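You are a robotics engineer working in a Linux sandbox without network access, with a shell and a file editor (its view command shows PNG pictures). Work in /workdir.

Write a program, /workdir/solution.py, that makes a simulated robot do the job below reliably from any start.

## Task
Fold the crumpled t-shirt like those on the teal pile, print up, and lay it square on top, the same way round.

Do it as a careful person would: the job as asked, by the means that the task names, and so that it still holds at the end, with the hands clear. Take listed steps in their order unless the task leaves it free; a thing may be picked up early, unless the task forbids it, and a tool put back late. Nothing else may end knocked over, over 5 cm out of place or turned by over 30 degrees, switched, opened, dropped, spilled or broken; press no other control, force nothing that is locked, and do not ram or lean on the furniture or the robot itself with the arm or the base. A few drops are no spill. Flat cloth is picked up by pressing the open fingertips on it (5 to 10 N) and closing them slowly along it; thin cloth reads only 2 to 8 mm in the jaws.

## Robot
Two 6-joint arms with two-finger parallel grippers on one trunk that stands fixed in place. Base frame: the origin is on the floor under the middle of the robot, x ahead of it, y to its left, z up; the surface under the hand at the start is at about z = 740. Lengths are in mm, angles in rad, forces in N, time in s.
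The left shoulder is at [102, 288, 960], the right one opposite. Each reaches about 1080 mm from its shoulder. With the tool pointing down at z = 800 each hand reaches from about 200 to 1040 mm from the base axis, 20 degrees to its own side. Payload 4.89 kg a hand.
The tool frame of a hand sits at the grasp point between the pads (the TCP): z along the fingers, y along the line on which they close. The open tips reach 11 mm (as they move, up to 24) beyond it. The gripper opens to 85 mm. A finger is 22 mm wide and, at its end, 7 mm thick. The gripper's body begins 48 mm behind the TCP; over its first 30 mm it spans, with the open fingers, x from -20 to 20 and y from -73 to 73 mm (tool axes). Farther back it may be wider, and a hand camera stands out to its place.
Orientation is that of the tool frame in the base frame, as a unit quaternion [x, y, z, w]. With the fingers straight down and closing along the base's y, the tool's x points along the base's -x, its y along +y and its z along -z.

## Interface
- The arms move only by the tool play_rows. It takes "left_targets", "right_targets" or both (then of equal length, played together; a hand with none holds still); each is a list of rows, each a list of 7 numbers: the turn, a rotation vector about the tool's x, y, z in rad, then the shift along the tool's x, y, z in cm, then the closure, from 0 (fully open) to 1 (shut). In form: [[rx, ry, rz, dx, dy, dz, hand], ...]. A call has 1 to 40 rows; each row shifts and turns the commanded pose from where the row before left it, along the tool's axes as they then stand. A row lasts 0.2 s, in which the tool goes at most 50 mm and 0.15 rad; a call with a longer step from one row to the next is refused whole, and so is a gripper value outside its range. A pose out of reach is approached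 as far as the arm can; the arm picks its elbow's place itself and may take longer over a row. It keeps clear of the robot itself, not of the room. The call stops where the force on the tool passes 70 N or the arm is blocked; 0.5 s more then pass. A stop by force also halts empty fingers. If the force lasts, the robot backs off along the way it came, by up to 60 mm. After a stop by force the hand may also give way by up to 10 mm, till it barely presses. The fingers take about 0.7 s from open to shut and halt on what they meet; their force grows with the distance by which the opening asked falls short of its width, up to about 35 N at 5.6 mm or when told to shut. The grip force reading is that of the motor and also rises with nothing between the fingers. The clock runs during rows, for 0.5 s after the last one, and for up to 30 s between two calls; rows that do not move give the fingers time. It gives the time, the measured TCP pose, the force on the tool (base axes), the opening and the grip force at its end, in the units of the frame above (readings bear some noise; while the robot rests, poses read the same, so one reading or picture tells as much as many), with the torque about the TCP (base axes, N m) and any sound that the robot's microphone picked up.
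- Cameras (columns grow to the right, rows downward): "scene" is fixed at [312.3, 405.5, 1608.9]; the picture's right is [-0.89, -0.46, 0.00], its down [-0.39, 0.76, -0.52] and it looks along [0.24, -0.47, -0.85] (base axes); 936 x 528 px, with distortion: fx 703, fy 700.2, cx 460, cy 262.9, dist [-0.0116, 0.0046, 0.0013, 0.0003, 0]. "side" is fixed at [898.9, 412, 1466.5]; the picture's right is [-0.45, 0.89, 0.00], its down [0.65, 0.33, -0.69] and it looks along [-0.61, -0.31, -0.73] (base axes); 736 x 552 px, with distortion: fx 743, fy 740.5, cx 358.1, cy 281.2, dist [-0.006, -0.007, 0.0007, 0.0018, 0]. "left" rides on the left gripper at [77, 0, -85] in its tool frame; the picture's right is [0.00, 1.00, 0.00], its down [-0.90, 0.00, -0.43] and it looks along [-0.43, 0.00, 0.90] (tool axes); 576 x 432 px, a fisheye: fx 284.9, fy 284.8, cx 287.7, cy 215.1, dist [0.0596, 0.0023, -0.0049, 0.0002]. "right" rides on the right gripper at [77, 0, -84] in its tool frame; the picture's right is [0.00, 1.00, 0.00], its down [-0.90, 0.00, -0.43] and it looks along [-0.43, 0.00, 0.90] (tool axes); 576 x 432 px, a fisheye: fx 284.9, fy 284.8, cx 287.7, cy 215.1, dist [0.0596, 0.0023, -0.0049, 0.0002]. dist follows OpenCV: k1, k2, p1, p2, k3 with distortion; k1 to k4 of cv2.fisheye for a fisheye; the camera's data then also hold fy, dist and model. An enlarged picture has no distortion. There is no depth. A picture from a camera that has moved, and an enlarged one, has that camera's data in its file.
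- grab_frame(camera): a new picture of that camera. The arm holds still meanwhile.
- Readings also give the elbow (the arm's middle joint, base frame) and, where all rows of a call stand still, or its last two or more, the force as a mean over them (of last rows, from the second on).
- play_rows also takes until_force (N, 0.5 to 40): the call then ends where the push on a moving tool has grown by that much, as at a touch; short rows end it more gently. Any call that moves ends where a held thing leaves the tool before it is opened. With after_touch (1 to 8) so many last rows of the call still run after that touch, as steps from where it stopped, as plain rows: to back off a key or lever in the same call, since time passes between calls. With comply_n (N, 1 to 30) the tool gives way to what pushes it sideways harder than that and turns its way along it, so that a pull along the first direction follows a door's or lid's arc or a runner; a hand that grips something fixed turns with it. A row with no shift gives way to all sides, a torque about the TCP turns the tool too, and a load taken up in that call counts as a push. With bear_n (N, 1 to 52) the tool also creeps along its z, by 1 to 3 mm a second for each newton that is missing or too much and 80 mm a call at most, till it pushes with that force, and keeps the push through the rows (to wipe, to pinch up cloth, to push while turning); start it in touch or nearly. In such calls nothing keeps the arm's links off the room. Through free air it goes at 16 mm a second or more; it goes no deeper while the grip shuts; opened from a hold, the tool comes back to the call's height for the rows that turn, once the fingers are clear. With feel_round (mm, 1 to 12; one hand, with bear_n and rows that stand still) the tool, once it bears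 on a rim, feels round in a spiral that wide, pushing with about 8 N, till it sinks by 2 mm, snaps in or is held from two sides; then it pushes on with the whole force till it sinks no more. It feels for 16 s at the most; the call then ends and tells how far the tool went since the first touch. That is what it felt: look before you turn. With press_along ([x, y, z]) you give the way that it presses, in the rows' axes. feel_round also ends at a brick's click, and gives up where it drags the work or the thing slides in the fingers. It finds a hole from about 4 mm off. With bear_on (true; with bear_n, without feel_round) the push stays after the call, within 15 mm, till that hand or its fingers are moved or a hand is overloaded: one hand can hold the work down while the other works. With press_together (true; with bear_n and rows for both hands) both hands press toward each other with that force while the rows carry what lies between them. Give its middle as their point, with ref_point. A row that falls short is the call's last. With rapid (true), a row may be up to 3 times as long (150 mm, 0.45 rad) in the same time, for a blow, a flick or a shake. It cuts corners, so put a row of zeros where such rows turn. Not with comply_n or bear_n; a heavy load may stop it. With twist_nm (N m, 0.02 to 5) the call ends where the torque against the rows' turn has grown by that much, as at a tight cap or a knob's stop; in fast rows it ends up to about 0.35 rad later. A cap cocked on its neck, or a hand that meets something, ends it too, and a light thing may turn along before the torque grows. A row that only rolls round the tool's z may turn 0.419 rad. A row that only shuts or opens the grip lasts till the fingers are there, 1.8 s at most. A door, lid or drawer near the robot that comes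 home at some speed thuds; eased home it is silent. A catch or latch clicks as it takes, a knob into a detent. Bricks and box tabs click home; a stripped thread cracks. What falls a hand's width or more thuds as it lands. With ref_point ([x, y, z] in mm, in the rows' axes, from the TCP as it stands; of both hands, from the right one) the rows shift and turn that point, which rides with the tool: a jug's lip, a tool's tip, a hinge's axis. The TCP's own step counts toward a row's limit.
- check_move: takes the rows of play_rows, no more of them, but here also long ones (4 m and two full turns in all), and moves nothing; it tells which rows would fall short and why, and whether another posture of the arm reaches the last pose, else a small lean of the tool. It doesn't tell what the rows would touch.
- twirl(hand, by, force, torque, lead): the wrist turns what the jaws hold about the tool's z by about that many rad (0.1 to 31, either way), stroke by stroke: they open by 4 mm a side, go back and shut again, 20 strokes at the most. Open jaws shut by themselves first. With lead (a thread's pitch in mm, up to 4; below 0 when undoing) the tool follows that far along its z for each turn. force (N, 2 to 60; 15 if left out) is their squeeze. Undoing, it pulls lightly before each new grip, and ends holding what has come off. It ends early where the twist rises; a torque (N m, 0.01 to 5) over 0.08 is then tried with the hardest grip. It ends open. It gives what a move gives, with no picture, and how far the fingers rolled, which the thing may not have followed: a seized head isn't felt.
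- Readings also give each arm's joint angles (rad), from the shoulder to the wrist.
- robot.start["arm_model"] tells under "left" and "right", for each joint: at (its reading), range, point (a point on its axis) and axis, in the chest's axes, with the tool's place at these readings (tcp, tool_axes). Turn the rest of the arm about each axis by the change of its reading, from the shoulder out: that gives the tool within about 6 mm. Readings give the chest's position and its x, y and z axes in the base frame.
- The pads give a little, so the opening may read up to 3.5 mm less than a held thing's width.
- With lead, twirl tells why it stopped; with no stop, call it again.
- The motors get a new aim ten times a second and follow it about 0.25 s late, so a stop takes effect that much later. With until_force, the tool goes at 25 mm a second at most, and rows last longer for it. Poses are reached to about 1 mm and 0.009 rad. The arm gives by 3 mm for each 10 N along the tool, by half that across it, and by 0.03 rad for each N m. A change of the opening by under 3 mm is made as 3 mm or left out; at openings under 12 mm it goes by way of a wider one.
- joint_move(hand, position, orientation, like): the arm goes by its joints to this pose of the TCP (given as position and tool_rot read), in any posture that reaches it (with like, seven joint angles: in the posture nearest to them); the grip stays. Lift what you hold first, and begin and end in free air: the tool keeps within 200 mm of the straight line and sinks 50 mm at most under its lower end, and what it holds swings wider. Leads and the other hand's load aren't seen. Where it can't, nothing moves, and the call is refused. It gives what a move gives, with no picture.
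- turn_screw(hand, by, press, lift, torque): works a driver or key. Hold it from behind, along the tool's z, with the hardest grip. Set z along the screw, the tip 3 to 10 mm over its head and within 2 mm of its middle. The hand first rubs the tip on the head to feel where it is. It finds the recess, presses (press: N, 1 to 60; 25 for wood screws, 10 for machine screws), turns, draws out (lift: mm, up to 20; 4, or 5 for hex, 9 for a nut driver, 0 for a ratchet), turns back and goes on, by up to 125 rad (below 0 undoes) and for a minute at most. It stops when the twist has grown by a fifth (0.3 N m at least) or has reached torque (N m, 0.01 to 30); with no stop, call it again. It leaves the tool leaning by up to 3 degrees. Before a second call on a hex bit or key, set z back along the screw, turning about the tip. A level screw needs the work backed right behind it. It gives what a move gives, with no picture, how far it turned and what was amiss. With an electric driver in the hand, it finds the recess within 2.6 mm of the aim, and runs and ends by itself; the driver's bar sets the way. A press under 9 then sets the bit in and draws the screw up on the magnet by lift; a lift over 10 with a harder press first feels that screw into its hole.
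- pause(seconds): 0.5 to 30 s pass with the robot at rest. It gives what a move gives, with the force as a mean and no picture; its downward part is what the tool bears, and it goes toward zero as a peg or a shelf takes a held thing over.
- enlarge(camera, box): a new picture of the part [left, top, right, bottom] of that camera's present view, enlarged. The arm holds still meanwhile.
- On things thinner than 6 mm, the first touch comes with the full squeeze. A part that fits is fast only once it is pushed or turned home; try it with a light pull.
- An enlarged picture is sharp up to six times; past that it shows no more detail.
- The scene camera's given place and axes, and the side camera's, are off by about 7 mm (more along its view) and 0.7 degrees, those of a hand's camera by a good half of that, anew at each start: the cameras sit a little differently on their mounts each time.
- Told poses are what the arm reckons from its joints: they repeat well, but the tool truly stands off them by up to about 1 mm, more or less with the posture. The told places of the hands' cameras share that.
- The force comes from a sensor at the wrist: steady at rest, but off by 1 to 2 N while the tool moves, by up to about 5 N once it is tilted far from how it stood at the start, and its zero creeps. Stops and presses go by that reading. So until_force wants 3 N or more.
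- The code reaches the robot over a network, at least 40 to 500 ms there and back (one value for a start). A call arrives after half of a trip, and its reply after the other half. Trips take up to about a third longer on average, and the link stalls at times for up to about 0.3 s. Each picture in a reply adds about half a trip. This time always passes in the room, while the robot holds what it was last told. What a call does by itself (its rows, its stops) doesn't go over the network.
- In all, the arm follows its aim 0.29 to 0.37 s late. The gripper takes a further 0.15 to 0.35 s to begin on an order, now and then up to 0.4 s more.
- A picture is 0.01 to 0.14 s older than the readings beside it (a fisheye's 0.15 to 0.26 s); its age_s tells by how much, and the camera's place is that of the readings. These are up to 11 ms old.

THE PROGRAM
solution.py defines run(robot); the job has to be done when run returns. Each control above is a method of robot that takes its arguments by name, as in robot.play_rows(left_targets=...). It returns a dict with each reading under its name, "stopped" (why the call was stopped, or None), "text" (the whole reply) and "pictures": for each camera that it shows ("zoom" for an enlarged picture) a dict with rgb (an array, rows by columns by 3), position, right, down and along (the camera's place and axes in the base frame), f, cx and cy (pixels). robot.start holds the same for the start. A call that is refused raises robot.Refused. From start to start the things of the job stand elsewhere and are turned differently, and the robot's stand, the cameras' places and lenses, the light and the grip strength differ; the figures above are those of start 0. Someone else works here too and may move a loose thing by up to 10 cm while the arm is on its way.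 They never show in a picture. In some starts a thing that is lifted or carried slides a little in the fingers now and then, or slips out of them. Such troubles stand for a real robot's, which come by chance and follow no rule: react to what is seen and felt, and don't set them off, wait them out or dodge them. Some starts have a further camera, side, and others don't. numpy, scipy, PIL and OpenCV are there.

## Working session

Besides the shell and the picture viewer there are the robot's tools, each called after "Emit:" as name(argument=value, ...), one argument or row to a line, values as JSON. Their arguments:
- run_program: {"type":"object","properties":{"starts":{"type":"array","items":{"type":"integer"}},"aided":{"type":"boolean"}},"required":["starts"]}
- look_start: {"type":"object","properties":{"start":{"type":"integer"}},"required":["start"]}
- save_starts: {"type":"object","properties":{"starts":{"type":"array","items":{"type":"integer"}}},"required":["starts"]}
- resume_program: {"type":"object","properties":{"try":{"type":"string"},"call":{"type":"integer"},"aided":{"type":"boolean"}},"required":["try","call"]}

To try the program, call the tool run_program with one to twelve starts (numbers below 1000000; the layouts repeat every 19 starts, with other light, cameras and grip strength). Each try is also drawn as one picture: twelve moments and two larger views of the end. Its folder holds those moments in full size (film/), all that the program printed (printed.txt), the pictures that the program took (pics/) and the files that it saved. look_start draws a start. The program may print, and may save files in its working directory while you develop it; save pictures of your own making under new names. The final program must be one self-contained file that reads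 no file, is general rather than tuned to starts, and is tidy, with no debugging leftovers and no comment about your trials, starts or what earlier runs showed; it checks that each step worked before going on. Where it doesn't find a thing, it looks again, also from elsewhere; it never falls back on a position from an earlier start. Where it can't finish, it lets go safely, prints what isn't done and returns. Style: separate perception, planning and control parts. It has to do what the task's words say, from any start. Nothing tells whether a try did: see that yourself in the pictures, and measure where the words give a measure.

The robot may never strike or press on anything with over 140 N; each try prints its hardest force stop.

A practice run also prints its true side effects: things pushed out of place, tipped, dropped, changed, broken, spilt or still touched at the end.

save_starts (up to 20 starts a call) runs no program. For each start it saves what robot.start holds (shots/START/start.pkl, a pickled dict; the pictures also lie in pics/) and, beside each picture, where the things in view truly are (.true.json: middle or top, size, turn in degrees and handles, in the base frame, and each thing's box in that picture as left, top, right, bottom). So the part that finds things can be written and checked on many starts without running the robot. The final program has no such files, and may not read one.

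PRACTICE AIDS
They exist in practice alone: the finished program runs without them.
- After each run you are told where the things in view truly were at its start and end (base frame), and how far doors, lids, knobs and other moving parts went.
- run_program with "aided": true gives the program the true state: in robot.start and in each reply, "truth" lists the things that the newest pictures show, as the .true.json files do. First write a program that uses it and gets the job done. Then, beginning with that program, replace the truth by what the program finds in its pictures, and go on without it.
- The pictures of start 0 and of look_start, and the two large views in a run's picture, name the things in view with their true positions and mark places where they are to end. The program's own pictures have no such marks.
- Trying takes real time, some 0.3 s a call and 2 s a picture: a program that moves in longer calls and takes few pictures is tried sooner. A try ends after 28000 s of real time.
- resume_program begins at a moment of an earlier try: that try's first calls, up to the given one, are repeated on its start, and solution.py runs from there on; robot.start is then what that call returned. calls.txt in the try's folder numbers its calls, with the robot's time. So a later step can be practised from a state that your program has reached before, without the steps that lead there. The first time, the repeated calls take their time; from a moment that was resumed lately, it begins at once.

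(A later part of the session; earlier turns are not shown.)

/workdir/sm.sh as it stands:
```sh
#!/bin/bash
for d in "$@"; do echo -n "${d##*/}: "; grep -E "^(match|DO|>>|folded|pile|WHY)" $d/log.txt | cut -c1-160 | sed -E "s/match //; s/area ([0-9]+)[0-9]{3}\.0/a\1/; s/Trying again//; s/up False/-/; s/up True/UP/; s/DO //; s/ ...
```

```bash
cd /workdir && ls runs | tail -12 && wc -l src/*.py hx/*.py && W=220 ./sm.sh runs/009_* && grep -h pinch runs/009_*/log.txt | cut -c1-260
```

```text
006_start16
006_start17
006_start18
006_start3
006_start7
007_start1
008_start0
008_start1
008_start12
009_start11
009_start12
009_start13
   72 src/a_geometry.py
  354 src/b_perception.py
  167 src/c_arms.py
  196 src/d_plans.py
  113 src/e_control.py
  256 src/f_job.py
   58 hx/base.py
   36 hx/exp1.py
   18 hx/pile.py
   22 hx/push.py
    1 hx/short.py
    4 hx/survey.py
 1297 total
009_start11: pile [ 596. -575.] 90.7 [284. 359.] 777 print [ 580. -575.];248 - a40 [hc, ];draw_out;1042 - a218 [s, sc];open_out;903 UP a235 [hc, s];open_out;>> : the right hand has no cloth.;913 UP a234 [hc, s];open_out;>> : the righ

009_start12: pile [ 448. -626.] 90.3 [279. 359.] 762 print [ 431. -626.];209 - a40 [, hc];draw_out;1047 - a220 [s, sc];open_out;1175 UP a267 [hc, shc];exp B;>> exp the left hand has no cloth;

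009_start13: pile [ 498. -584.] 90.8 [282. 353.] 781 print [ 479. -584.];255 - a41 [hc, ];draw_out;833 - a209 [s, sc];open_out;680 UP a227 [c, shc];open_out;>> : the right hand has no cloth.;690 UP a227 [hc, sc];open_out;925 - a254 [

#14 pinch n5 real 24 clk 14.3  l[570, 87, 795] F[-0.4, 0.1, 0.6] gap 38.5 gf 0.1
#15 pinch n2 real 33 clk 15.7  l[571, 91, 768] F[0.2, -0.2, 2.0] gap 38.5 gf 0.2
#16 pinch n1 real 81 clk 21.7  l[572, 91, 769] F[-0.2, -0.6, 7.3] gap 6.8 gf 10.0
#21 draw_out/pinch n5 real 185 clk 32.9  r[514, -190, 794] F[-0.3, -0.1, -0.9] gap 37.7 gf 0.0
#22 draw_out/pinch n2 real 196 clk 34.2  r[513, -189, 768] F[-0.7, -0.2, 0.4] gap 38.0 gf 0.1
#23 draw_out/pinch n1 real 226 clk 37.4  r[513, -189, 766] F[-2.0, -0.1, 8.0] gap 3.6 gf 22.9
#32 open_out/pinch n6 real 338 clk 57.4  l[853, 371, 792] F[-0.4, 0.6, 0.6] gap 38.0 gf 0.1 r[478, -28, 793] F[-0.3, -0.6, 0.3] gap 38.0 gf 0.0
#33 open_out/pinch n2 real 347 clk 58.8  l[853, 371, 770] F[0.0, 0.1, 2.4] gap 38.5 gf 0.2 r[478, -30, 770] F[-0.4, 0.1, 0.1] gap 38.0 gf 0.1
#34 open_out/pinch n1 real 405 clk 64.8  l[854, 371, 769] F[-0.6, -0.3, 7.4] gap 3.9 gf 23.3 r[478, -30, 766] F[0.0, 0.6, 7.0] gap 3.1 gf 6.9
#43 open_out/pinch n5 real 504 clk 82.9  l[633, 174, 793] F[0.6, 0.3, 0.1] gap 38.5 gf 0.1 r[572, -245, 793] F[-0.5, -0.2, 0.2] gap 38.0 gf 0.0
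#44 open_out/pinch n2 real 510 clk 84.3  l[635, 175, 769] F[-0.9, 0.1, 1.4] gap 38.5 gf 0.0 r[572, -242, 769] F[-0.8, 0.2, -0.1] gap 38.5 gf 0.1
#45 open_out/pinch n1 real 534 clk 87.5  l[636, 174, 767] F[-1.0, 0.5, 7.3] gap 5.2 gf 22.8 r[572, -242, 766] F[-1.9, -0.4, 7.9] gap 0.0 gf 16.8
#52 open_out/pinch n5 real 591 clk 99.2  l[631, 172, 793] F[0.5, 0.8, 0.0] gap 37.7 gf 0.2 r[568, -240, 793] F[-0.8, -0.4, -0.3] gap 37.7 gf 0.1
#53 open_out/pinch n2 real 596 clk 100.6  l[633, 173, 769] F[0.2, 0.2, 0.8] gap 37.7 gf 0.0 r[570, -241, 769] F[-0.6, 0.1, 0.1] gap 37.7 gf 0.0
#54 open_out/pinch n1 real 621 clk 103.2  l[634, 172, 766] F[0.3, -0.9, 7.0] gap 5.2 gf 23.2 r[570, -240, 766] F[-1.8, -0.3, 5.2] gap 0.0 gf 18.2
#61 open_out/pinch n5 real 673 clk 113.9  l[627, 176, 793] F[0.1, -0.3, 0.4] gap 37.7 gf 0.0 r[564, -239, 793] F[-0.1, 0.1, -0.1] gap 37.7 gf 0.1
#62 open_out/pinch n2 real 676 clk 115.2  l[632, 174, 769] F[-0.1, 0.0, 0.6] gap 37.7 gf 0.0 r[568, -240, 769] F[-0.7, -0.6, -0.1] gap 37.7 gf 0.0
#63 open_out/pinch n1 real 695 clk 118.5  l[632, 175, 766] F[-0.1, -1.2, 6.7] gap 5.2 gf 22.3 r[568, -240, 766] F[-2.2, 0.3, 5.8] gap 0.0 gf 18.9
#14 pinch n6 real 22 clk 15.1  l[423, -74, 794] F[-0.3, -0.7, 0.3] gap 38.4 gf 0.1
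#15 pinch n2 real 30 clk 16.2  l[422, -72, 769] F[-0.3, -0.3, 1.4] gap 38.9 gf 0.4
#16 pinch n1 real 57 clk 19.4  l[422, -72, 768] F[0.8, 0.0, 7.4] gap 5.2 gf 14.2
#21 draw_out/pinch n5 real 149 clk 29.8  r[488, -205, 793] F[0.2, 0.2, 0.6] gap 37.6 gf 0.1
#22 draw_out/pinch n2 real 158 clk 31.0  r[489, -212, 768] F[0.1, 0.7, 1.4] gap 37.6 gf 0.1
#23 draw_out/pinch n1 real 209 clk 36.7  r[490, -211, 767] F[-1.2, 0.2, 6.8] gap 2.4 gf 9.1
#32 open_out/pinch n6 real 328 clk 54.8  l[853, 356, 786] F[0.2, 0.0, -0.6] gap 37.9 gf 0.0 r[471, -4, 793] F[0.0, -0.1, 1.2] gap 37.6 gf 0.1
#33 open_out/pinch n2 real 337 clk 56.0  l[864, 356, 770] F[-0.6, -0.5, 3.1] gap 37.9 gf 0.3 r[479, -6, 769] F[0.8, 0.8, 0.8] gap 37.6 gf 0.1
#34 open_out/pinch n1 real 387 clk 61.7  l[864, 356, 770] F[-0.7, 0.9, 7.2] gap 2.9 gf 7.9 r[480, -6, 766] F[-0.3, -0.5, 6.6] gap 2.4 gf 9.5
#43 expB/pinch n7 real 494 clk 82.7  l[929, 7, 795] F[-1.3, 1.0, -0.8] gap 38.4 gf 0.0 r[562, 0, 792] F[-0.1, -0.1, 0.6] gap 38.4 gf 0.0
#44 expB/pinch n2 real 501 clk 83.9  l[927, 7, 771] F[-0.9, 1.2, -0.3] gap 38.4 gf 0.1 r[564, 1, 769] F[0.3, 0.2, 1.4] gap 38.4 gf 0.0
#45 expB/pinch n1 real 537 clk 89.7  l[929, 7, 768] F[-3.0, 1.6, 6.4] gap 0.0 gf 18.8 r[564, 1, 768] F[0.0, -0.2, 7.4] gap 3.6 gf 7.2
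#14 pinch n5 real 20 clk 14.0  l[505, 37, 794] F[-0.1, -0.6, -0.2] gap 38.0 gf 0.0
#15 pinch n2 real 28 clk 15.2  l[505, 39, 768] F[0.3, 0.1, 2.5] gap 38.0 gf 0.1
#16 pinch n1 real 80 clk 21.1  l[506, 39, 769] F[-0.3, 0.2, 7.6] gap 2.9 gf 21.4
#21 draw_out/pinch n5 real 188 clk 33.8  r[632, -213, 791] F[-0.5, 0.9, 0.2] gap 38.0 gf 0.1
#22 draw_out/pinch n2 real 197 clk 35.0  r[631, -215, 770] F[0.1, 1.6, 2.0] gap 38.3 gf 0.2
#23 draw_out/pinch n1 real 215 clk 37.4  r[631, -215, 768] F[-1.1, 0.4, 7.4] gap 2.3 gf 44.0
#32 open_out/pinch n6 real 319 clk 57.3  l[856, 351, 795] F[0.4, -0.5, -0.5] gap 38.9 gf 0.1 r[512, -67, 794] F[0.5, -0.2, 0.2] gap 38.0 gf 0.0
#33 open_out/pinch n2 real 326 clk 58.5  l[855, 348, 770] F[0.5, -0.6, 0.6] gap 38.9 gf 0.0 r[515, -70, 768] F[0.0, 0.5, 0.7] gap 38.0 gf 0.1
#34 open_out/pinch n1 real 379 clk 64.4  l[856, 348, 768] F[1.1, -0.6, 7.0] gap 3.6 gf 43.9 r[515, -69, 766] F[-0.1, 1.2, 7.0] gap 2.3 gf 10.3
#43 open_out/pinch n5 real 498 clk 84.2  l[646, 213, 789] F[0.2, 0.0, -0.3] gap 38.0 gf 0.1 r[610, -287, 791] F[0.0, 0.6, 0.2] gap 37.6 gf 0.1
#44 open_out/pinch n2 real 503 clk 85.4  l[653, 212, 769] F[0.3, -0.7, 0.1] gap 38.0 gf 0.0 r[614, -287, 769] F[-0.5, 0.6, 0.8] gap 37.6 gf 0.1
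#45 open_out/pinch n1 real 514 clk 87.3  l[653, 212, 767] F[-0.7, -0.9, 6.6] gap 2.9 gf 43.2 r[614, -287, 766] F[-1.1, 0.1, 6.7] gap 0.0 gf 35.1
#52 open_out/pinch n5 real 558 clk 97.9  l[658, 211, 792] F[0.2, -0.3, -0.5] gap 38.0 gf 0.1 r[623, -285, 792] F[-0.6, 0.5, 0.7] gap 38.0 gf 0.1
#53 open_out/pinch n2 real 568 clk 99.2  l[660, 212, 769] F[0.2, -0.7, 0.4] gap 38.0 gf 0.1 r[625, -288, 768] F[-0.4, 1.0, 0.7] gap 38.0 gf 0.1
#54 open_out/pinch n1 real 589 clk 101.7  l[660, 211, 768] F[1.0, -0.3, 7.9] gap 3.6 gf 43.8 r[625, -287, 766] F[1.7, 0.0, 7.0] gap 2.9 gf 44.0
#63 open_out/pinch n5 real 713 clk 120.5  l[594, 291, 792] F[0.3, -0.3, -0.3] gap 38.0 gf 0.1 r[593, -242, 791] F[-0.6, 1.0, 0.4] gap 38.3 gf 0.0
#64 open_out/pinch n2 real 721 clk 121.7  l[599, 291, 769] F[0.2, -0.4, 0.4] gap 38.0 gf 0.0 r[598, -241, 769] F[-0.3, 0.6, 0.4] gap 38.3 gf 0.1
#65 open_out/pinch n1 real 736 clk 123.6  l[600, 291, 768] F[0.8, -0.2, 6.4] gap 3.2 gf 43.8 r[598, -241, 766] F[-1.7, -0.6, 8.1] gap 0.0 gf 32.3
#72 open_out/pinch n5 real 778 clk 133.3  l[602, 299, 791] F[0.7, -0.3, 0.2] gap 37.6 gf 0.0 r[597, -240, 793] F[0.7, 0.7, 1.2] gap 38.3 gf 0.0
#73 open_out/pinch n2 real 784 clk 134.6  l[608, 298, 769] F[0.1, -0.5, 0.7] gap 37.6 gf 0.3 r[600, -239, 768] F[-0.4, 0.6, 1.5] gap 38.3 gf 0.2
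#74 open_out/pinch n1 real 828 clk 140.4  l[609, 298, 768] F[0.4, -0.1, 7.2] gap 3.2 gf 17.5 r[600, -239, 766] F[-2.0, -0.3, 7.8] gap 2.3 gf 11.4
```

```bash
cd /workdir && cat src/e_control.py && cat src/d_plans.py
```

```text
# --------------------------------------------------------------------------
# Control
# --------------------------------------------------------------------------

FAST, BRISK, CALM, SLOW = 140, 100, 70, 40   # mm a row
PINCH_FORCE = 7.0


class Hands:
    """Plays checked paths on the robot and makes sure that they were followed."""

    def __init__(self, robot):
        self.robot, self.state, self.paths = robot, robot.start, Paths(robot.start)
        self.gaps = {hand: FULL_GAP for hand in HANDS}

    def poses(self):
        return {hand: Pose(vec(self.state[hand + "_position"]),
                           Rotation.from_quat(self.state[hand + "_tool_rot"]).as_matrix(), self.gaps[hand])
                for hand in HANDS}

    def holding(self):
        return [hand for hand in HANDS if self.gaps[hand] == 0 and self.state[hand + "_finger_gap"] > 0.7]

    def span(self):
        return norm(vec(self.state["left_position"]) - self.state["right_position"])

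    def call(self, rows, **options):
        try:
            self.state = self.robot.play_rows(**{hand + "_targets": r for hand, r in rows.items()}, **options)
        except self.robot.Refused as refusal:
            raise Trouble(f"a move was refused: {refusal}")
        for hand, r in rows.items():
            self.gaps[hand] = FULL_GAP * (1 - r[-1][6])

    def move(self, legs, step):
        tracks, held = self.paths.thin(self.paths.tracks(self.poses(), legs), step), self.holding()
        rows = {}
        for hand in {hand for leg in legs for hand in leg}:
            points, axes, gaps = tracks[hand]
            shifts = (np.diff(points, axis=0)[:, None] @ axes[:-1])[:, 0] / 10
            rows[hand] = np.c_[turn_between(axes[:-1], axes[1:]), shifts, 1 - gaps[1:] / FULL_GAP].tolist()
        for first in range(0, len(tracks["left"].point) - 1, 40):
            self.call({hand: r[first:first + 40] for hand, r in rows.items()},
                      **({"rapid": True} if step > 48 else {}))
            if self.state["stopped"]:
                raise Trouble(f"a move was stopped: {self.state['stopped']}")
        for hand, pose in self.poses().items():
            if norm(pose.point - tracks[hand].point[-1]) > 20:
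                raise Trouble(f"the {hand} hand fell short")
        self.check_hold(held)

    def check_hold(self, hands):
        for hand in set(hands) - set(self.holding()):
            raise Trouble(f"the {hand} hand has no cloth")

    def go(self, options, step):
        """Follows the first list of legs that the arms can follow."""
        legs = self.paths.first(self.poses(), options)
        if not legs:
            raise Trouble("the hands cannot get there")
        self.move(legs, step)
        return legs

    def travel(self, goals):
        """Takes empty hands to the first of the goals (hand -> Pose) that they reach, straight or by a detour."""
        goals, now = list(goals), self.poses()
        detours = [[]] + [[{hand: Pose(vec(x, now[hand].point[1] + SIDE[hand] * out, max(now[hand].point[2], 1000)),
                                       tool_axes(yaw * yaw_of(now[hand].axes))) for hand in HANDS}]
                          for yaw, out, x in itertools.product((1, 0), (0, 150), (560, 680))]
        self.go((detour + [goal] for detour in detours for goal in goals), FAST)

    def set_gaps(self, hands, gaps, **options):
        self.call({hand: [[0.0] * 6 + [1 - gap / FULL_GAP] for gap in gaps] for hand in hands}, **options)

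    def pinch(self, choices):
        """Presses the open fingertips on the cloth at the first poses that can be reached, and shuts them."""
        now = self.poses()
        legs = self.go((way for poses in choices for way in approaches(now, poses)), FAST)
        self.move([shifted(legs[-1], -23 * UP)], 20)
        self.set_gaps(legs[-1], [0], bear_n=PINCH_FORCE)
        self.check_hold(legs[-1])

    def stretch(self, most, force):
        """Draws the hands apart until the cloth between them is taut."""
        now = self.poses()
        apart = unit(now["left"].point - now["right"].point)
        reach = max(most - self.span(), 10) / 2
        for share in (1, 0.7, 0.4, 0.1):
            ends = {hand: now[hand].point + SIDE[hand] * apart * reach * share for hand in HANDS}
            if all(self.paths.feasible(hand, ends[hand], now[hand].axes)[1] for hand in HANDS):
                break
        count = math.ceil(reach * share / 20)
        self.call({hand: [[0.0, 0.0, 0.0, *((ends[hand] - pose.point) @ pose.axes / count / 10).tolist(), 1.0]] * count
                   for hand, pose in now.items()}, until_force=force)
        self.check_hold(HANDS)

    def release(self, hands):
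        """Opens the fingers and draws them up out of the cloth."""
        self.set_gaps(hands, [PINCH_GAP])
        now = self.poses()
        self.go(([{hand: Pose(now[hand].point + 70 * UP - back * now[hand].axes[:, 2]) for hand in hands}]
                 for back in (40, 0, -25)), 46)

    def pictures(self, hands):
        """New pictures from the hands' cameras, classified and with the robot masked out."""
        pictures = []
        for hand in hands:
            picture = dict(self.robot.grab_frame(camera=hand)["pictures"][hand])
            picture.update({key: vec(picture[key]) for key in ("position", "right", "down", "along")})
            picture["classes"] = classify(picture["rgb"])
            picture["free"] = free_sight(picture, self.paths.in_view(hand, self.poses()))
            pictures.append(picture)
        return pictures
# --------------------------------------------------------------------------
# Planning: where to take the cloth
# --------------------------------------------------------------------------

Spot = namedtuple("Spot", "point closing")     # a place to pinch, and the line on which the fingers close
Hold = namedtuple("Hold", "spots span depth")  # two spots, the cloth between them and how far it hangs

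SHOULDER, HEM_CORNER = HALF_OUTLINE[[4, 8]]
REACH = HALF_OUTLINE[:, 0].max()
PINCH_GAP = 38.0


def tip_spot(tip, inset=22):
    return Spot(tip[0] + inset * tip[1], tip[1])


def edge_spot(patch, frame, local, inward):
    """The first spot, going inward near a point of the shirt, where both fingertips stand on the cloth."""
    inward = frame.vector(unit(vec(inward)))
    line = frame.point(local) + np.arange(-20, 60)[:, None] * inward
    finger = (PINCH_GAP / 2 + 4) * across(inward)
    depths = np.minimum(patch.depth(line + finger), patch.depth(line - finger))
    return Spot(line[np.argmax(depths >= min(15, depths.max()))], across(inward))


class Side:
    """What shows of one side of a matched shirt: the frames of its shoulder and hem, and its hem corner."""

    def __init__(self, match, sign):
        self.match, self.sign = match, sign
        self.shoulder = match.part(vec(170 * sign, 45), 180)
        self.hem = match.part(HEM_CORNER * [sign, 1], 150)
        corner = (self.hem or match.frame).point(HEM_CORNER * [sign, 1])
        tips = [tip for tip in match.patch.tips() if norm(tip[0] - corner) < (40 if self.hem else 130)]
        self.corner = tip_spot(tips[0], 32) if tips else None

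    def seam_hold(self):
        """Shoulder and hem corner: the shirt hangs open from them."""
        if not (self.shoulder and self.corner):
            return None
        shoulder = edge_spot(self.match.patch, self.shoulder, SHOULDER * [self.sign, 1], [-0.4 * self.sign, 0.9])
        return Hold([shoulder, self.corner], norm(HEM_CORNER - SHOULDER), SHOULDER[0] + REACH)

    def rough_hold(self):
        """The edges nearest to shoulder and hem corner of a shirt that lies mostly open."""
        patch, frame = self.match.patch, self.match.frame
        if patch.area < 0.62 * SHIRT.area:
            return None
        edges = [patch.outline[norm(patch.outline - frame.point(local * [self.sign, 1])).argmin()]
                 for local in (SHOULDER, HEM_CORNER)]
        return Hold([tip_spot((edge, unit(patch.centre - edge)), 32) for edge in edges],
                    norm(HEM_CORNER - SHOULDER), SHOULDER[0] + REACH)

    def fold_hold(self, width):
        """Both ends of the side fold of a shirt that lies flat and print up."""
        patch = self.match.patch
        if not (self.shoulder and self.hem and self.match.print_up and patch.area > 0.75 * SHIRT.area):
            return None
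        x, top = self.sign * width / 2, np.interp(width / 2, *HALF_OUTLINE[:6].T)
        ends = self.shoulder.point([x, top]), self.hem.point([x, LENGTH])
        if abs(norm(ends[0] - ends[1]) + top - LENGTH) > 50:
            return None
        return Hold([edge_spot(patch, self.shoulder, [x, top], [0, 1]), edge_spot(patch, self.hem, [x, LENGTH], [0, -1])],
                    LENGTH - top, width / 2 + REACH)


def cross_spots(patch, folded, level):
    """Spots on both long edges of a folded shirt, so far from its collar, for the left and the right hand."""
    return {hand: edge_spot(patch, folded.frame, [SIDE[hand] * folded.width / 2, level], [-SIDE[hand], 0])
            for hand in HANDS}


def loose_tips(plan, patch):
    """The jutting points of a heap, those that are sharp and lie on the table first."""
    tips = sorted(patch.tips(), key=lambda tip: plan.parallax_at(tip[0]) / 60 - tip[2] - 0.1 * tip[1][0])
    return [tip_spot(tip) for tip in tips]


def tail_spot(patch, held):
    """The end of a drawn-out bundle that is farthest from the hand that holds it."""
    end = patch.outline[norm(patch.outline - held).argmax()]
    return tip_spot((end, unit(patch.points[norm(patch.points - end) < 50].mean(0) - end)))


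# --------------------------------------------------------------------------
# Planning: how the hands get there
# --------------------------------------------------------------------------

def fingertip(gap):
    """How far the fingertips stand beyond the TCP at this opening."""
    return 11 + 13 * (1 - (gap / FULL_GAP) ** 2.4)


def yaw_of(axes):
    return wrap(heading(axes[:, 1]) - math.pi / 2)


def view_pose(eye, pitch):
    """The open hand's pose whose camera stands at `eye` and looks `pitch` ahead of straight down."""
    axes = tool_axes(0, pitch - 0.44)
    return Pose(vec(eye) - axes @ [77, 0, -85], axes, FULL_GAP)


def pinch_poses(paths, hand, spot, floor, gap, turn, care):
    """Poses with both fingertips on a spot that stay comfortable after a turn; with costs and spheres."""
    skew, flip, tilt = (part.ravel() for part in np.meshgrid(
        np.arange(-5, 5) * math.pi / 10, [1, -1], np.arange(-5, 6) * 0.15))
    yaw = wrap(heading(spot.closing) + flip * math.pi / 2 + skew)
    axes = rotation(yaw[:, None] * UP) @ rotation(tilt[:, None] * [0, -1, 0]) @ tool_axes()
    points = vec(spot.point, floor) - fingertip(gap) * axes[..., 2] + 11 * abs(axes[:, 2, :1]) * UP
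    joints, usable = paths.feasible(hand, points, axes)
    usable &= paths.feasible(hand, points + 80 * UP, axes)[1] & (abs(yaw + turn) < 2.2)
    usable &= paths.arms[hand].slack(points, axes) > 22
    costs = care * abs(skew) + 1.5 * abs(tilt) + 0.1 * abs(joints[:, 5]) + 0.2 * abs(yaw + turn)
    return costs[usable], points[usable], axes[usable], paths.arms[hand].solve(points, axes)[1][usable]


def pinch_choices(paths, spots, floor, gap, turn, care):
    """Poses (hand -> Pose) for pinching the spots (hand -> Spot) at once, with their cost, the best first."""
    costs, points, axes, spheres = zip(*(pinch_poses(paths, hand, spot, floor, gap, turn, care)
                                         for hand, spot in spots.items()))
    total = costs[0]
    if len(spots) == 2:
        apart = norm(spheres[0][:, None, 4:, None] - spheres[1][:, None, 4:]) - Arm.RADII[4:, None] - Arm.RADII[4:]
        apart = apart.min((2, 3))
        total = costs[0][:, None] + costs[1] + 0.02 * np.maximum(90 - apart, 0) + np.where(apart < 35, np.inf, 0)
    for flat in np.argsort(total, None)[:24]:
        if total.flat[flat] < np.inf:
            picks = zip(spots, points, axes, np.unravel_index(flat, total.shape))
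            yield total.flat[flat], {hand: Pose(p[k], a[k], gap) for hand, p, a, k in picks}


def shifted(poses, shift):
    return {hand: pose._replace(point=pose.point + shift) for hand, pose in poses.items()}


def approaches(now, poses):
    """Ways to hover over the poses: from above, or low from each hand's own side."""
    hover = shifted(poses, 30 * UP)
    yield [{hand: pose._replace(point=vec(pose.point[:2], np.clip(now[hand].point[2], *pose.point[2] + [50, 180])))
            for hand, pose in poses.items()}, hover]
    for spread in ((0, 200), (200, 0), (200, 200), (0, 350), (350, 0)) if len(poses) == 2 else ():
        yield [{hand: poses[hand]._replace(point=poses[hand].point + [0, SIDE[hand] * out, 130])
                for hand, out in zip(HANDS, spread)}, shifted(poses, 80 * UP), hover]


class Line(namedtuple("Line", "span yaws")):
    """Both hands side by side with cloth between them."""

    def straight(self):
        return self._replace(yaws=dict.fromkeys(HANDS, 0.0))

    def eased(self, slack):
        return self._replace(span=self.span - slack)

    def at(self, x, y, z, tilt=0.0, angle=0.0):
        """The poses with their middle at a place, facing the heading `angle` and tilted toward it."""
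        half = self.span / 2 * across(direction(angle))
        axes = rotation([0, 0, angle]) @ rotation([0, -tilt, 0])
        return {hand: Pose(vec(vec(x, y) + SIDE[hand] * half, z), axes @ tool_axes(self.yaws[hand])) for hand in HANDS}


def line_of(poses):
    """Two holding hands as they will stand side by side."""
    apart = poses["left"].point - poses["right"].point
    turn = wrap(math.pi / 2 - heading(apart))
    return Line(norm(apart), {hand: np.clip(wrap(yaw_of(poses[hand].axes) + turn), -2.2, 2.2) for hand in HANDS})


def lifts(poses, x, y, z):
    """Ways for two hands to lift what they hold and to stand side by side at a place or a little ahead of it."""
    line = line_of(poses)
    middle = (poses["left"].point + poses["right"].point)[:2] / 2
    for ahead, rise, turned in itertools.product((0, 80), (300, 130), (line, line.straight())):
        yield [shifted(poses, 60 * UP), turned.eased(20).at(np.clip(middle[0], 450, 680), middle[1], TABLE + rise),
               turned.at(x + ahead, y, z)]


def lays(line, target, floor):
    """Ways for two hands to lay a hanging folded shirt on a block's place, its collar first."""
    angle = wrap(target.frame.angle - math.pi / 2)
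    start, end = target.frame.point([0, -25]), target.frame.point([0, target.length - 18])
    top = floor + target.length + fingertip(0)
    for tilt in (0.8, 0.55, 0.3):
        yield [line.at(*start, top + 40, 0, angle), line.at(*start, top, 0, angle), line.at(*end, floor + 36, tilt, angle)]


def pushes(pile, shift):
    """Ways for open fingertips, side by side on a long side of the pile, to slide it along the table."""
    way = unit(shift)
    touch = pile.centre() - way * (pile.width / 2)
    for tilt, hand in itertools.product((0.45, 0.3, 0.15, 0, -0.12, -0.24), HANDS[::-1]):
        axes = tool_axes(-math.pi / 2, -tilt * np.sign(way[1]))
        tips = vec(touch - 11 * math.cos(tilt) * way, TABLE + 5 + 11 * abs(math.sin(tilt)))
        yield [{hand: Pose(tips - fingertip(FULL_GAP) * axes[:, 2] + vec(step, rise), axes, FULL_GAP)}
               for step, rise in ((-25 * way, 130), (-25 * way, 0), (shift, 0), (shift - 30 * way, 0), (shift - 30 * way, 130))]
```

```bash
cd /workdir && cat src/f_job.py && cat hx/base.py hx/exp1.py && cat src/a_geometry.py
```

```text
# --------------------------------------------------------------------------
# The job
# --------------------------------------------------------------------------

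TIP = fingertip(0)
ROUNDS = 14


class Job:
    """Looks at the shirt, takes the step that its state calls for, and looks again."""

    def __init__(self, robot):
        self.hands = Hands(robot)
        self.paths = self.hands.paths
        self.room = None
        self.tried = Counter()

    # Looking

    def survey(self):
        for middle in (0, -250, 250):
            pictures = []
            for pitch in (0.35, 0.75):
                self.hands.go(([{hand: view_pose((400, middle + SIDE[hand] * 330, z), pitch) for hand in HANDS}]
                               for z in (1480, 1400, 1300)), FAST)
                pictures += self.hands.pictures(HANDS)
            patches = Plan(pictures, (100, -1400), (1500, 1400)).patches()
            for patch in sorted(patches, key=lambda p: -boxiness(p))[:2]:
                try:
                    pile, top = self.look_at_pile(patch.centre)
                    if top < TABLE + 12 or pile.length > 480:
                        raise Trouble("that is not the pile")
                    self.room = self.paths.room = measure_room(pictures, pile, top)
                    return
                except Trouble as trouble:
                    print(f"Looking again: {trouble}.")
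        raise Trouble("the pile and its table were not found")

    def look_at_pile(self, near):
        pictures = []
        for y in near[1] + np.array([220, -20] if near[1] < -280 else [60, -180]):
            self.hands.go(([{"right": view_pose((x, y, 1270), math.atan2(near[0] - x, 500) + 0.2)}]
                           for x in np.maximum(near[0] - [60, 140, 220], 330)), FAST)
            pictures += self.hands.pictures(["right"])
        return measure_pile(pictures, near)

    def eye(self, y, z):
        """A place from which a camera sees the table from its front to its back."""
        x = np.clip(self.room.front + 130, 330, 450)
        return view_pose((x, y, z), math.atan2(self.room.front - 60 - x, z - TABLE) + 0.72)

    def look(self, y, hands=HANDS):
        """The plan and the loose shirt on it, looking first at `y` and then from elsewhere."""
        room = self.room
        for middle in (y, self.middle() - 200, self.middle() + 200):
            offset = 240 * (len(hands) - 1)
            self.hands.travel({hand: self.eye(share * middle + SIDE[hand] * offset, z) for hand in hands}
                              for z in (1480, 1400, 1300) for share in (1, 0.7, 0.3))
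            plan = Plan(self.hands.pictures(hands), (room.front - 12, room.right), (room.back, room.left))
            patches = plan.patches(room.pile.distance(plan.grid) > 45)
            if patches:
                return plan, patches[0]
        raise Trouble("the shirt is not in view")

    def middle(self):
        """The y at which both hands best work on the free part of the table."""
        return np.clip(0, self.room.pile.centre()[1] + 590, self.room.left - 400)

    # Taking and laying down

    def choices(self, spots, turn=0.0, care=1.0):
        return list(pinch_choices(self.paths, spots, TABLE, PINCH_GAP, turn, care))

    def pair_choices(self, pairs, hang, care=1.0):
        """Poses for pinching one of the pairs (left, right) from which the cloth can be lifted to hang."""
        choices = []
        for left, right in pairs:
            turn = wrap(math.pi / 2 - heading(left.point - right.point))
            choices += self.choices({"left": left, "right": right}, turn, care) if abs(turn) < 2 else []
        usable = (poses for _, poses in sorted(choices, key=lambda choice: choice[0])
                  if self.paths.first(self.hands.poses(), approaches(self.hands.poses(), poses))
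                  and self.paths.first(poses, lifts(poses, *hang)))
        return list(itertools.islice(usable, 1))

    def spreading(self, depth):
        """Where cloth that hangs so far is to hang before it is spread, and the x at which it is to end."""
        end = min(max(self.room.front - 60, 360) + depth, self.room.back - 80)
        return (max(end - depth - 130, 320), self.middle(), TABLE + depth + TIP + 40), end

    def spread(self, most, depth):
        """Hangs the cloth taut between both hands and drags it flat onto the table, away from the robot."""
        hang, end = self.spreading(depth)
        self.hands.go(lifts(self.hands.poses(), *hang), BRISK)
        self.hands.stretch(most, 3)
        line = line_of(self.hands.poses()).eased(10)
        self.hands.go(([turned.at(x - 50, hang[1], TABLE + 70), turned.at(x, hang[1], TABLE + 40)]
                       for x in end - np.arange(0, 300, 25) for turned in (line, line.straight())), CALM)
        self.hands.release(HANDS)

    def draw_out(self, hand):
        """Hangs the shirt from one hand, lays it out long, takes its lowest end too and spreads it."""
        room, other, side = self.room, OTHER[hand], SIDE[hand]
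        now = self.hands.poses()
        x = np.clip(room.front + 280, 520, 680)
        first, last = (room.pile.centre()[1] + 290, room.left - 110)[::side]
        rest = {other: Pose(vec(380, SIDE[other] * 450, 1300), tool_axes(), FULL_GAP)}
        self.hands.go(([{hand: Pose(now[hand].point + 100 * UP), **rest},
                        {hand: Pose(vec(x - nearer, first + side * along, TABLE + 850), tool_axes())}]
                       for along in range(0, 500, 60) for nearer in (0, 80)), FAST)
        first = self.hands.poses()[hand].point[1]
        last = first + side * min(830, side * (last - first))
        self.hands.go(([{hand: Pose(vec(x, last - side * short, TABLE + 90), tool_axes())}]
                       for short in (0, 60, 120, 180)), BRISK)
        held = self.hands.poses()[hand].point[:2]
        tail = tail_spot(self.look(held[1] - side * 650, [other])[1], held)
        self.hands.pinch(poses for _, poses in self.choices({other: tail}))
        self.spread(860, 500)

    def open_out(self, hold):
        """Hangs the shirt from one side and spreads it; this also turns it over."""
        choices = self.pair_choices(itertools.permutations(hold.spots), self.spreading(hold.depth)[0])
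        if choices:
            self.hands.pinch(choices)
            self.spread(hold.span + 60, hold.depth)
        return bool(choices)

    def fold_sides(self, hold, body):
        """Lifts one side fold, so that its flap falls behind, and lays the rest down in a zigzag."""
        y, width = self.middle(), self.size().width
        for left, right in sorted(itertools.permutations(hold.spots), key=lambda pair: -pair[0].point[1]):
            way = np.sign(dot(across(right.point - left.point), body - left.point))
            turn = max(self.room.front + 60, 450) + width * (way > 0)
            hang = turn - way * (hold.depth - width + 90), y, TABLE + hold.depth + TIP + 30
            choices = self.pair_choices([(left, right)], hang, care=4)
            if choices:
                break
        else:
            return False
        self.hands.pinch(choices)
        self.hands.go(lifts(self.hands.poses(), *hang), BRISK)
        self.hands.stretch(hold.span + 40, 4)
        line = line_of(self.hands.poses()).eased(4)
        self.hands.move([line.at(turn, y, TABLE + width + TIP + 20)], 46)
        self.hands.go(([line.at(turn - way * (width - 10), y, TABLE + 38, way * tilt)] for tilt in (0.8, 0.4, 0)), 46)
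        self.hands.release(HANDS)
        return True

    def carry(self, patch, folded, target, floor):
        """Lifts a folded shirt where its last fold is to be and lays it down on a block's place."""
        spots = cross_spots(patch, folded, target.length)
        hang = 540, np.clip(folded.centre()[1], -150, 150), self.room.pile_top + target.length + TIP + 40
        choices = self.pair_choices([(spots["left"], spots["right"])], hang, care=4)
        if not choices:
            raise Trouble("the hands cannot take the folded shirt")
        self.hands.pinch(choices)
        self.hands.go(lifts(self.hands.poses(), *hang), CALM)
        self.hands.stretch(target.width + 10, 3)
        self.hands.go(lays(line_of(self.hands.poses()).eased(2), target, floor), SLOW)
        self.hands.release(HANDS)

    # The pile

    def size(self):
        """The block that the folded shirt is to fill."""
        return self.room.pile._replace(width=284, length=364)

    def note_pile(self, pile):
        self.room = self.paths.room = self.room._replace(pile=pile)

    def places(self):
        """Where the pile and, on the table to its left, the folded shirt are best within reach of both hands."""
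        room, pile = self.room, self.size()
        y = min(np.interp(pile.centre()[0], (450, 750), (0, -165)), room.left - 500)
        stand = pile.moved([0, y - pile.centre()[1]])
        return stand, Block(Frame(vec(max(room.front + 40, 380) + pile.length, y + 340), math.pi / 2), *pile[1:])

    def slide_pile(self, goal):
        pile = self.room.pile
        shift = goal - pile.centre()
        self.paths.room = self.room._replace(pile_top=TABLE)
        try:
            legs = self.paths.first(self.hands.poses(), pushes(pile, shift))
            if not legs:
                raise Trouble("no hand can slide the pile")
            self.hands.move(legs[:1], FAST)
            self.hands.move(legs[1:], 30)
            pile = pile.moved(shift)
        finally:
            self.note_pile(pile)

    def stack(self, patch, folded):
        stand, bench = self.places()
        if stand.distance(patch.outline).min() < 25:
            self.carry(patch, folded, bench, TABLE)
            return False
        home = self.room.pile.centre()
        self.slide_pile(stand.centre())
        self.note_pile(self.look_at_pile(stand.centre())[0])
        self.carry(patch, folded, self.size(), self.room.pile_top)
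        self.look_at_pile(self.room.pile.centre())
        self.slide_pile(home)
        self.look_at_pile(home)
        return True

    # Deciding

    def step(self):
        plan, patch = self.look(self.middle())
        folded = Folded.of(plan, patch)
        if folded:
            return self.stack(patch, folded)
        match = Match(patch, plan.squares(patch))
        sides = [Side(match, sign) for sign in (1, -1)] if match.quality > 500 else []
        sides.sort(key=lambda side: match.frame.vector([side.sign, 0])[0])
        if any(self.fold_sides(hold, patch.centre) for hold in (side.fold_hold(self.size().width) for side in sides) if hold):
            return False
        if any(self.open_out(hold) for hold in [*map(Side.seam_hold, sides), *map(Side.rough_hold, sides)] if hold):
            return False
        tips = loose_tips(plan, patch)
        skip = self.tried["tip"] % 3
        self.tried["tip"] += 1
        spots = [side.corner for side in sides if side.hem and side.corner] + tips[skip:] + tips[:skip]
        self.hands.pinch(poses for spot in spots for _, poses in self.choices({"left": spot}))
        self.draw_out("left")
        return False

    def recover(self):
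        """Gets on from a failed step: a shirt that hangs from one hand is drawn out, else it is let go."""
        self.hands.set_gaps([hand for hand in HANDS if self.hands.gaps[hand] == 0] or HANDS, [0, 0])
        now = self.hands.poses()
        high = [hand for hand in self.hands.holding() if now[hand].point[2] > TABLE + 150]
        if high:
            self.hands.set_gaps([OTHER[high[0]]], [FULL_GAP])
            self.draw_out(high[0])
        else:
            self.hands.release(HANDS)

    def work(self):
        self.survey()
        action = self.step
        for _ in range(ROUNDS):
            try:
                if action():
                    return
                action = self.step
            except Trouble as trouble:
                print(f"Trying again: {trouble}.")
                action = self.recover
        raise Trouble("the shirt is not folded on the pile")


def run(robot):
    try:
        Job(robot).work()
    except Trouble as trouble:
        print(f"Not done: {trouble}.")
# ---- dev harness: logging
import os as _os, re as _re, time as _time, pickle as _pickle, sys as _sys, traceback as _tb
_log=open('log.txt','a',buffering=1); _t0=_time.time(); _n=[0]
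def say(*a): _print(*a,file=_log)
_print=print
def print(*a): say('>>',*a); _print(*[str(x)[:150] for x in a])
def _who(): return '/'.join([f.name for f in _tb.extract_stack() if f.filename==_who.__code__.co_filename and f.name not in('run','work','step','_call','_who','call','move','set_gaps','_pictures','f','go','<genexpr>')][-2:])
_oc=Hands.call
def _call(s,rows,**o):
    _oc(s,rows,**o); _n[0]+=1; st=s.state
    say(f"#{_n[0]} {_who()} n{len(next(iter(rows.values())))} real {_time.time()-_t0:.0f} clk {st['clock']} {(st['stopped'] or '')[:70]}",*[f"{h[0]}{np.round(st[h+'_position']).astype(int).tolist()} F{st[h+'_contact_force']} gap {st[h+'_finger_gap']} gf {st[h+'_grip_force']}" for h in HANDS if h in rows])
    extra=[l[:200] for l in st['text'].split('\n') if l and not _re.match(r'(clock|left_|right_|chest|left joints|right joints|stopped in row)',l)]
    if extra: say('    ',extra)
Hands.call=_call
_op=Hands.pictures
def _pictures(s,hands):
    ps=_op(s,hands); _n[0]+=len(ps)
    _pickle.dump(([{k:v for k,v in p.items() if k!='classes'} for p in ps],s.paths.room and [*s.paths.room[:5],[*s.paths.room.pile.frame,*s.paths.room.pile[1:]],s.paths.room.pile_top]),open(f'p{_n[0]:03d}.pkl','wb')); say(f'#{_n[0]} pictures',hands); return ps
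Hands.pictures=_pictures
def snap(job,cam='scene'):
    r=job.hands.robot.grab_frame(camera=cam); _n[0]+=1; cv2.imwrite(f's{_n[0]:03d}_{cam}.jpg',r['pictures'][cam]['rgb'][:,:,::-1]); return r
_os_=Job.survey
def _survey(s):
    _os_(s); r=s.room; say('room',np.round(r[:5]),'pile',r.pile.centre().round(),round(math.degrees(r.pile.frame.angle),1),np.round(r.pile[1:]),round(r.pile_top))
Job.survey=_survey
_om=Match.__init__
def _match(s,patch,sq):
    _om(s,patch,sq); say('match',round(s.quality),'up',s.print_up,'area',patch.area,[''.join(k[0] for k in('shoulder','hem','corner') if getattr(Side(s,g),k)) for g in (1,-1)])
Match.__init__=_match
def _wrap(name):
    o=getattr(Job,name)
    def f(s,*a,**k): say('DO',name); return o(s,*a,**k)
    setattr(Job,name,f)
for _k in('draw_out','open_out','fold_sides'): _wrap(_k)
START=int(_re.search(r'start(\d+)',_os.getcwd()).group(1))
_fo=Folded.of.__func__
def _fof(c,plan,patch):
    f=_fo(c,plan,patch)
    if f: say('folded',f.centre().round(),round(math.degrees(f.frame.angle),1),'w',round(f.width),'l',round(f.length),'off',round(f.off_centre),'jut',round(f.jutting),'box',round(boxiness(patch),2))
    return f
Folded.of=classmethod(_fof)
_wrap('carry')
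_wrap('slide_pile')
_lp=Job.look_at_pile
def _lap(s,near):
    p,t=_lp(s,near); say('pile',p.centre().round(),round(math.degrees(p.frame.angle),1),np.round(p[1:]),round(t),'print',p.frame.point([0,PRINT_LEVEL]).round()); return p,t
Job.look_at_pile=_lap
_why=[]; _ot=Paths.tracks
def _tracks(s,now,legs):
    try: return _ot(s,now,legs)
    except Trouble as t: _why.append(str(t)[4:]); raise
Paths.tracks=_tracks
_og=Hands.go
def go(s,options,step):
    del _why[:]
    try: return _og(s,options,step)
    except Trouble as t: say('WHY',_who(),dict(Counter(_why))); raise
Hands.go=go
MODE={13:'A',11:'B',12:'B',9:'A'}.get(START%19,'B')
def truth(job,tag):
    r=snap(job); say(tag,[{k:t.get(k) for k in('centre','size','own_corners','neck','lies_open')} for t in r.get('truth',[])[:1]])
def bench(job,length): return Block(Frame(vec(max(job.room.front+60,420)+length,job.middle()),math.pi/2),284,length)
_fs=Job.fold_sides
def close(job,c):
    H=job.hands; H.go(([{'left':view_pose((x,c[1]+30,1250),math.atan2(c[0]-x,500)+.1),'right':Pose(vec(420,-520,1250),tool_axes())}] for x in (c[0]-100,c[0]-200,400)),FAST); H.pictures(['left'])
def expA(job,hold,body):
    _fs(job,hold,body); plan,patch=job.look(job.middle()); f=Folded.of(plan,patch); truth(job,'strip')
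    job.carry(patch,f,bench(job,364),TABLE); plan,patch=job.look(job.middle()); Folded.of(plan,patch); truth(job,'packet'); close(job,patch.centre)
def expB(job,match):
    H=job.hands; L=360; fr=print_frame(*job.sq) or match.frame; fr=match.frame; patch=match.patch
    spots={h:edge_spot(patch,fr,[SIDE[h]*230,L],[-SIDE[h],0]) for h in HANDS}
    hang=540,job.middle(),TABLE+L+TIP+90
    H.pinch(job.pair_choices([(spots['left'],spots['right'])],hang,4)); H.go(lifts(H.poses(),*hang),CALM); H.stretch(480,3); snap(job)
    H.go(lays(line_of(H.poses()).eased(2),bench(job,L),TABLE),SLOW); H.release(HANDS)
    plan,patch=job.look(job.middle()); truth(job,'half'); fr=print_frame(*plan.squares(patch))
    end=np.median(borders(patch,fr)[2][:,1]); say('end',end); g=1 if job.middle()<0 else -1
    a=edge_spot(patch,fr,[g*142,34],[0,1]); a=a._replace(point=a.point+fr.vector([0,16]))
    _fs(job,Hold([a,edge_spot(patch,fr,[g*142,end],[0,-1])],end-34,142+REACH),patch.centre)
    plan,patch=job.look(job.middle()); Folded.of(plan,patch); truth(job,'packet'); close(job,patch.centre)
class Done(Exception): pass
_m2=Match.__init__
def _mm(s,patch,sq): _m2(s,patch,sq); Job.last=s; Job.sq=sq
Match.__init__=_mm
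def fold_sides(job,hold,body):
    say('DO exp',MODE)
    try: expA(job,hold,body) if MODE=='A' else expB(job,job.last)
    except Trouble as t: print('exp',t)
    raise Done
Job.fold_sides=fold_sides
_run=run
ROUNDS=8
def run(robot):
    try: _run(robot)
    except Done: pass
import itertools
import math
from collections import Counter, namedtuple

import cv2
import numpy as np
from scipy import ndimage as ndi
from scipy.spatial.transform import Rotation

HANDS = ("left", "right")
SIDE = {"left": 1, "right": -1}
OTHER = {"left": "right", "right": "left"}
UP = np.array([0.0, 0.0, 1.0])
FULL_GAP = 85.0


class Trouble(Exception):
    """A step cannot be planned or did not work."""


# --------------------------------------------------------------------------
# Geometry
# --------------------------------------------------------------------------

def vec(*parts):
    return np.hstack(parts).astype(float)


def norm(v):
    return np.linalg.norm(v, axis=-1)


def unit(v):
    return v / np.maximum(norm(v), 1e-9)[..., None]


def dot(a, b):
    return (a * b).sum(-1)


def heading(v):
    return math.atan2(v[1], v[0])


def direction(angle):
    return np.array([math.cos(angle), math.sin(angle)])


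def across(v):
    """The plane vector a quarter turn to the left of v."""
    return np.stack([-v[..., 1], v[..., 0]], -1)


def wrap(angle, period=2 * math.pi):
    return (angle + period / 2) % period - period / 2


def rotation(turn):
    turn = np.asarray(turn, float)
    return Rotation.from_rotvec(turn.reshape(-1, 3)).as_matrix().reshape(turn.shape + (3,))


def turn_between(first, second):
    """The rotation vector from one orientation to another, in the axes of the first."""
    change = np.swapaxes(first, -1, -2) @ second
    return Rotation.from_matrix(change.reshape(-1, 3, 3)).as_rotvec().reshape(change.shape[:-1])


def tool_axes(yaw=0.0, tilt=0.0):
    """Fingers down and closing across the heading `yaw`, then tilted toward that heading."""
    return rotation([0, 0, yaw]) @ rotation([0, -tilt, 0]) @ np.diag([-1.0, 1.0, -1.0])
```

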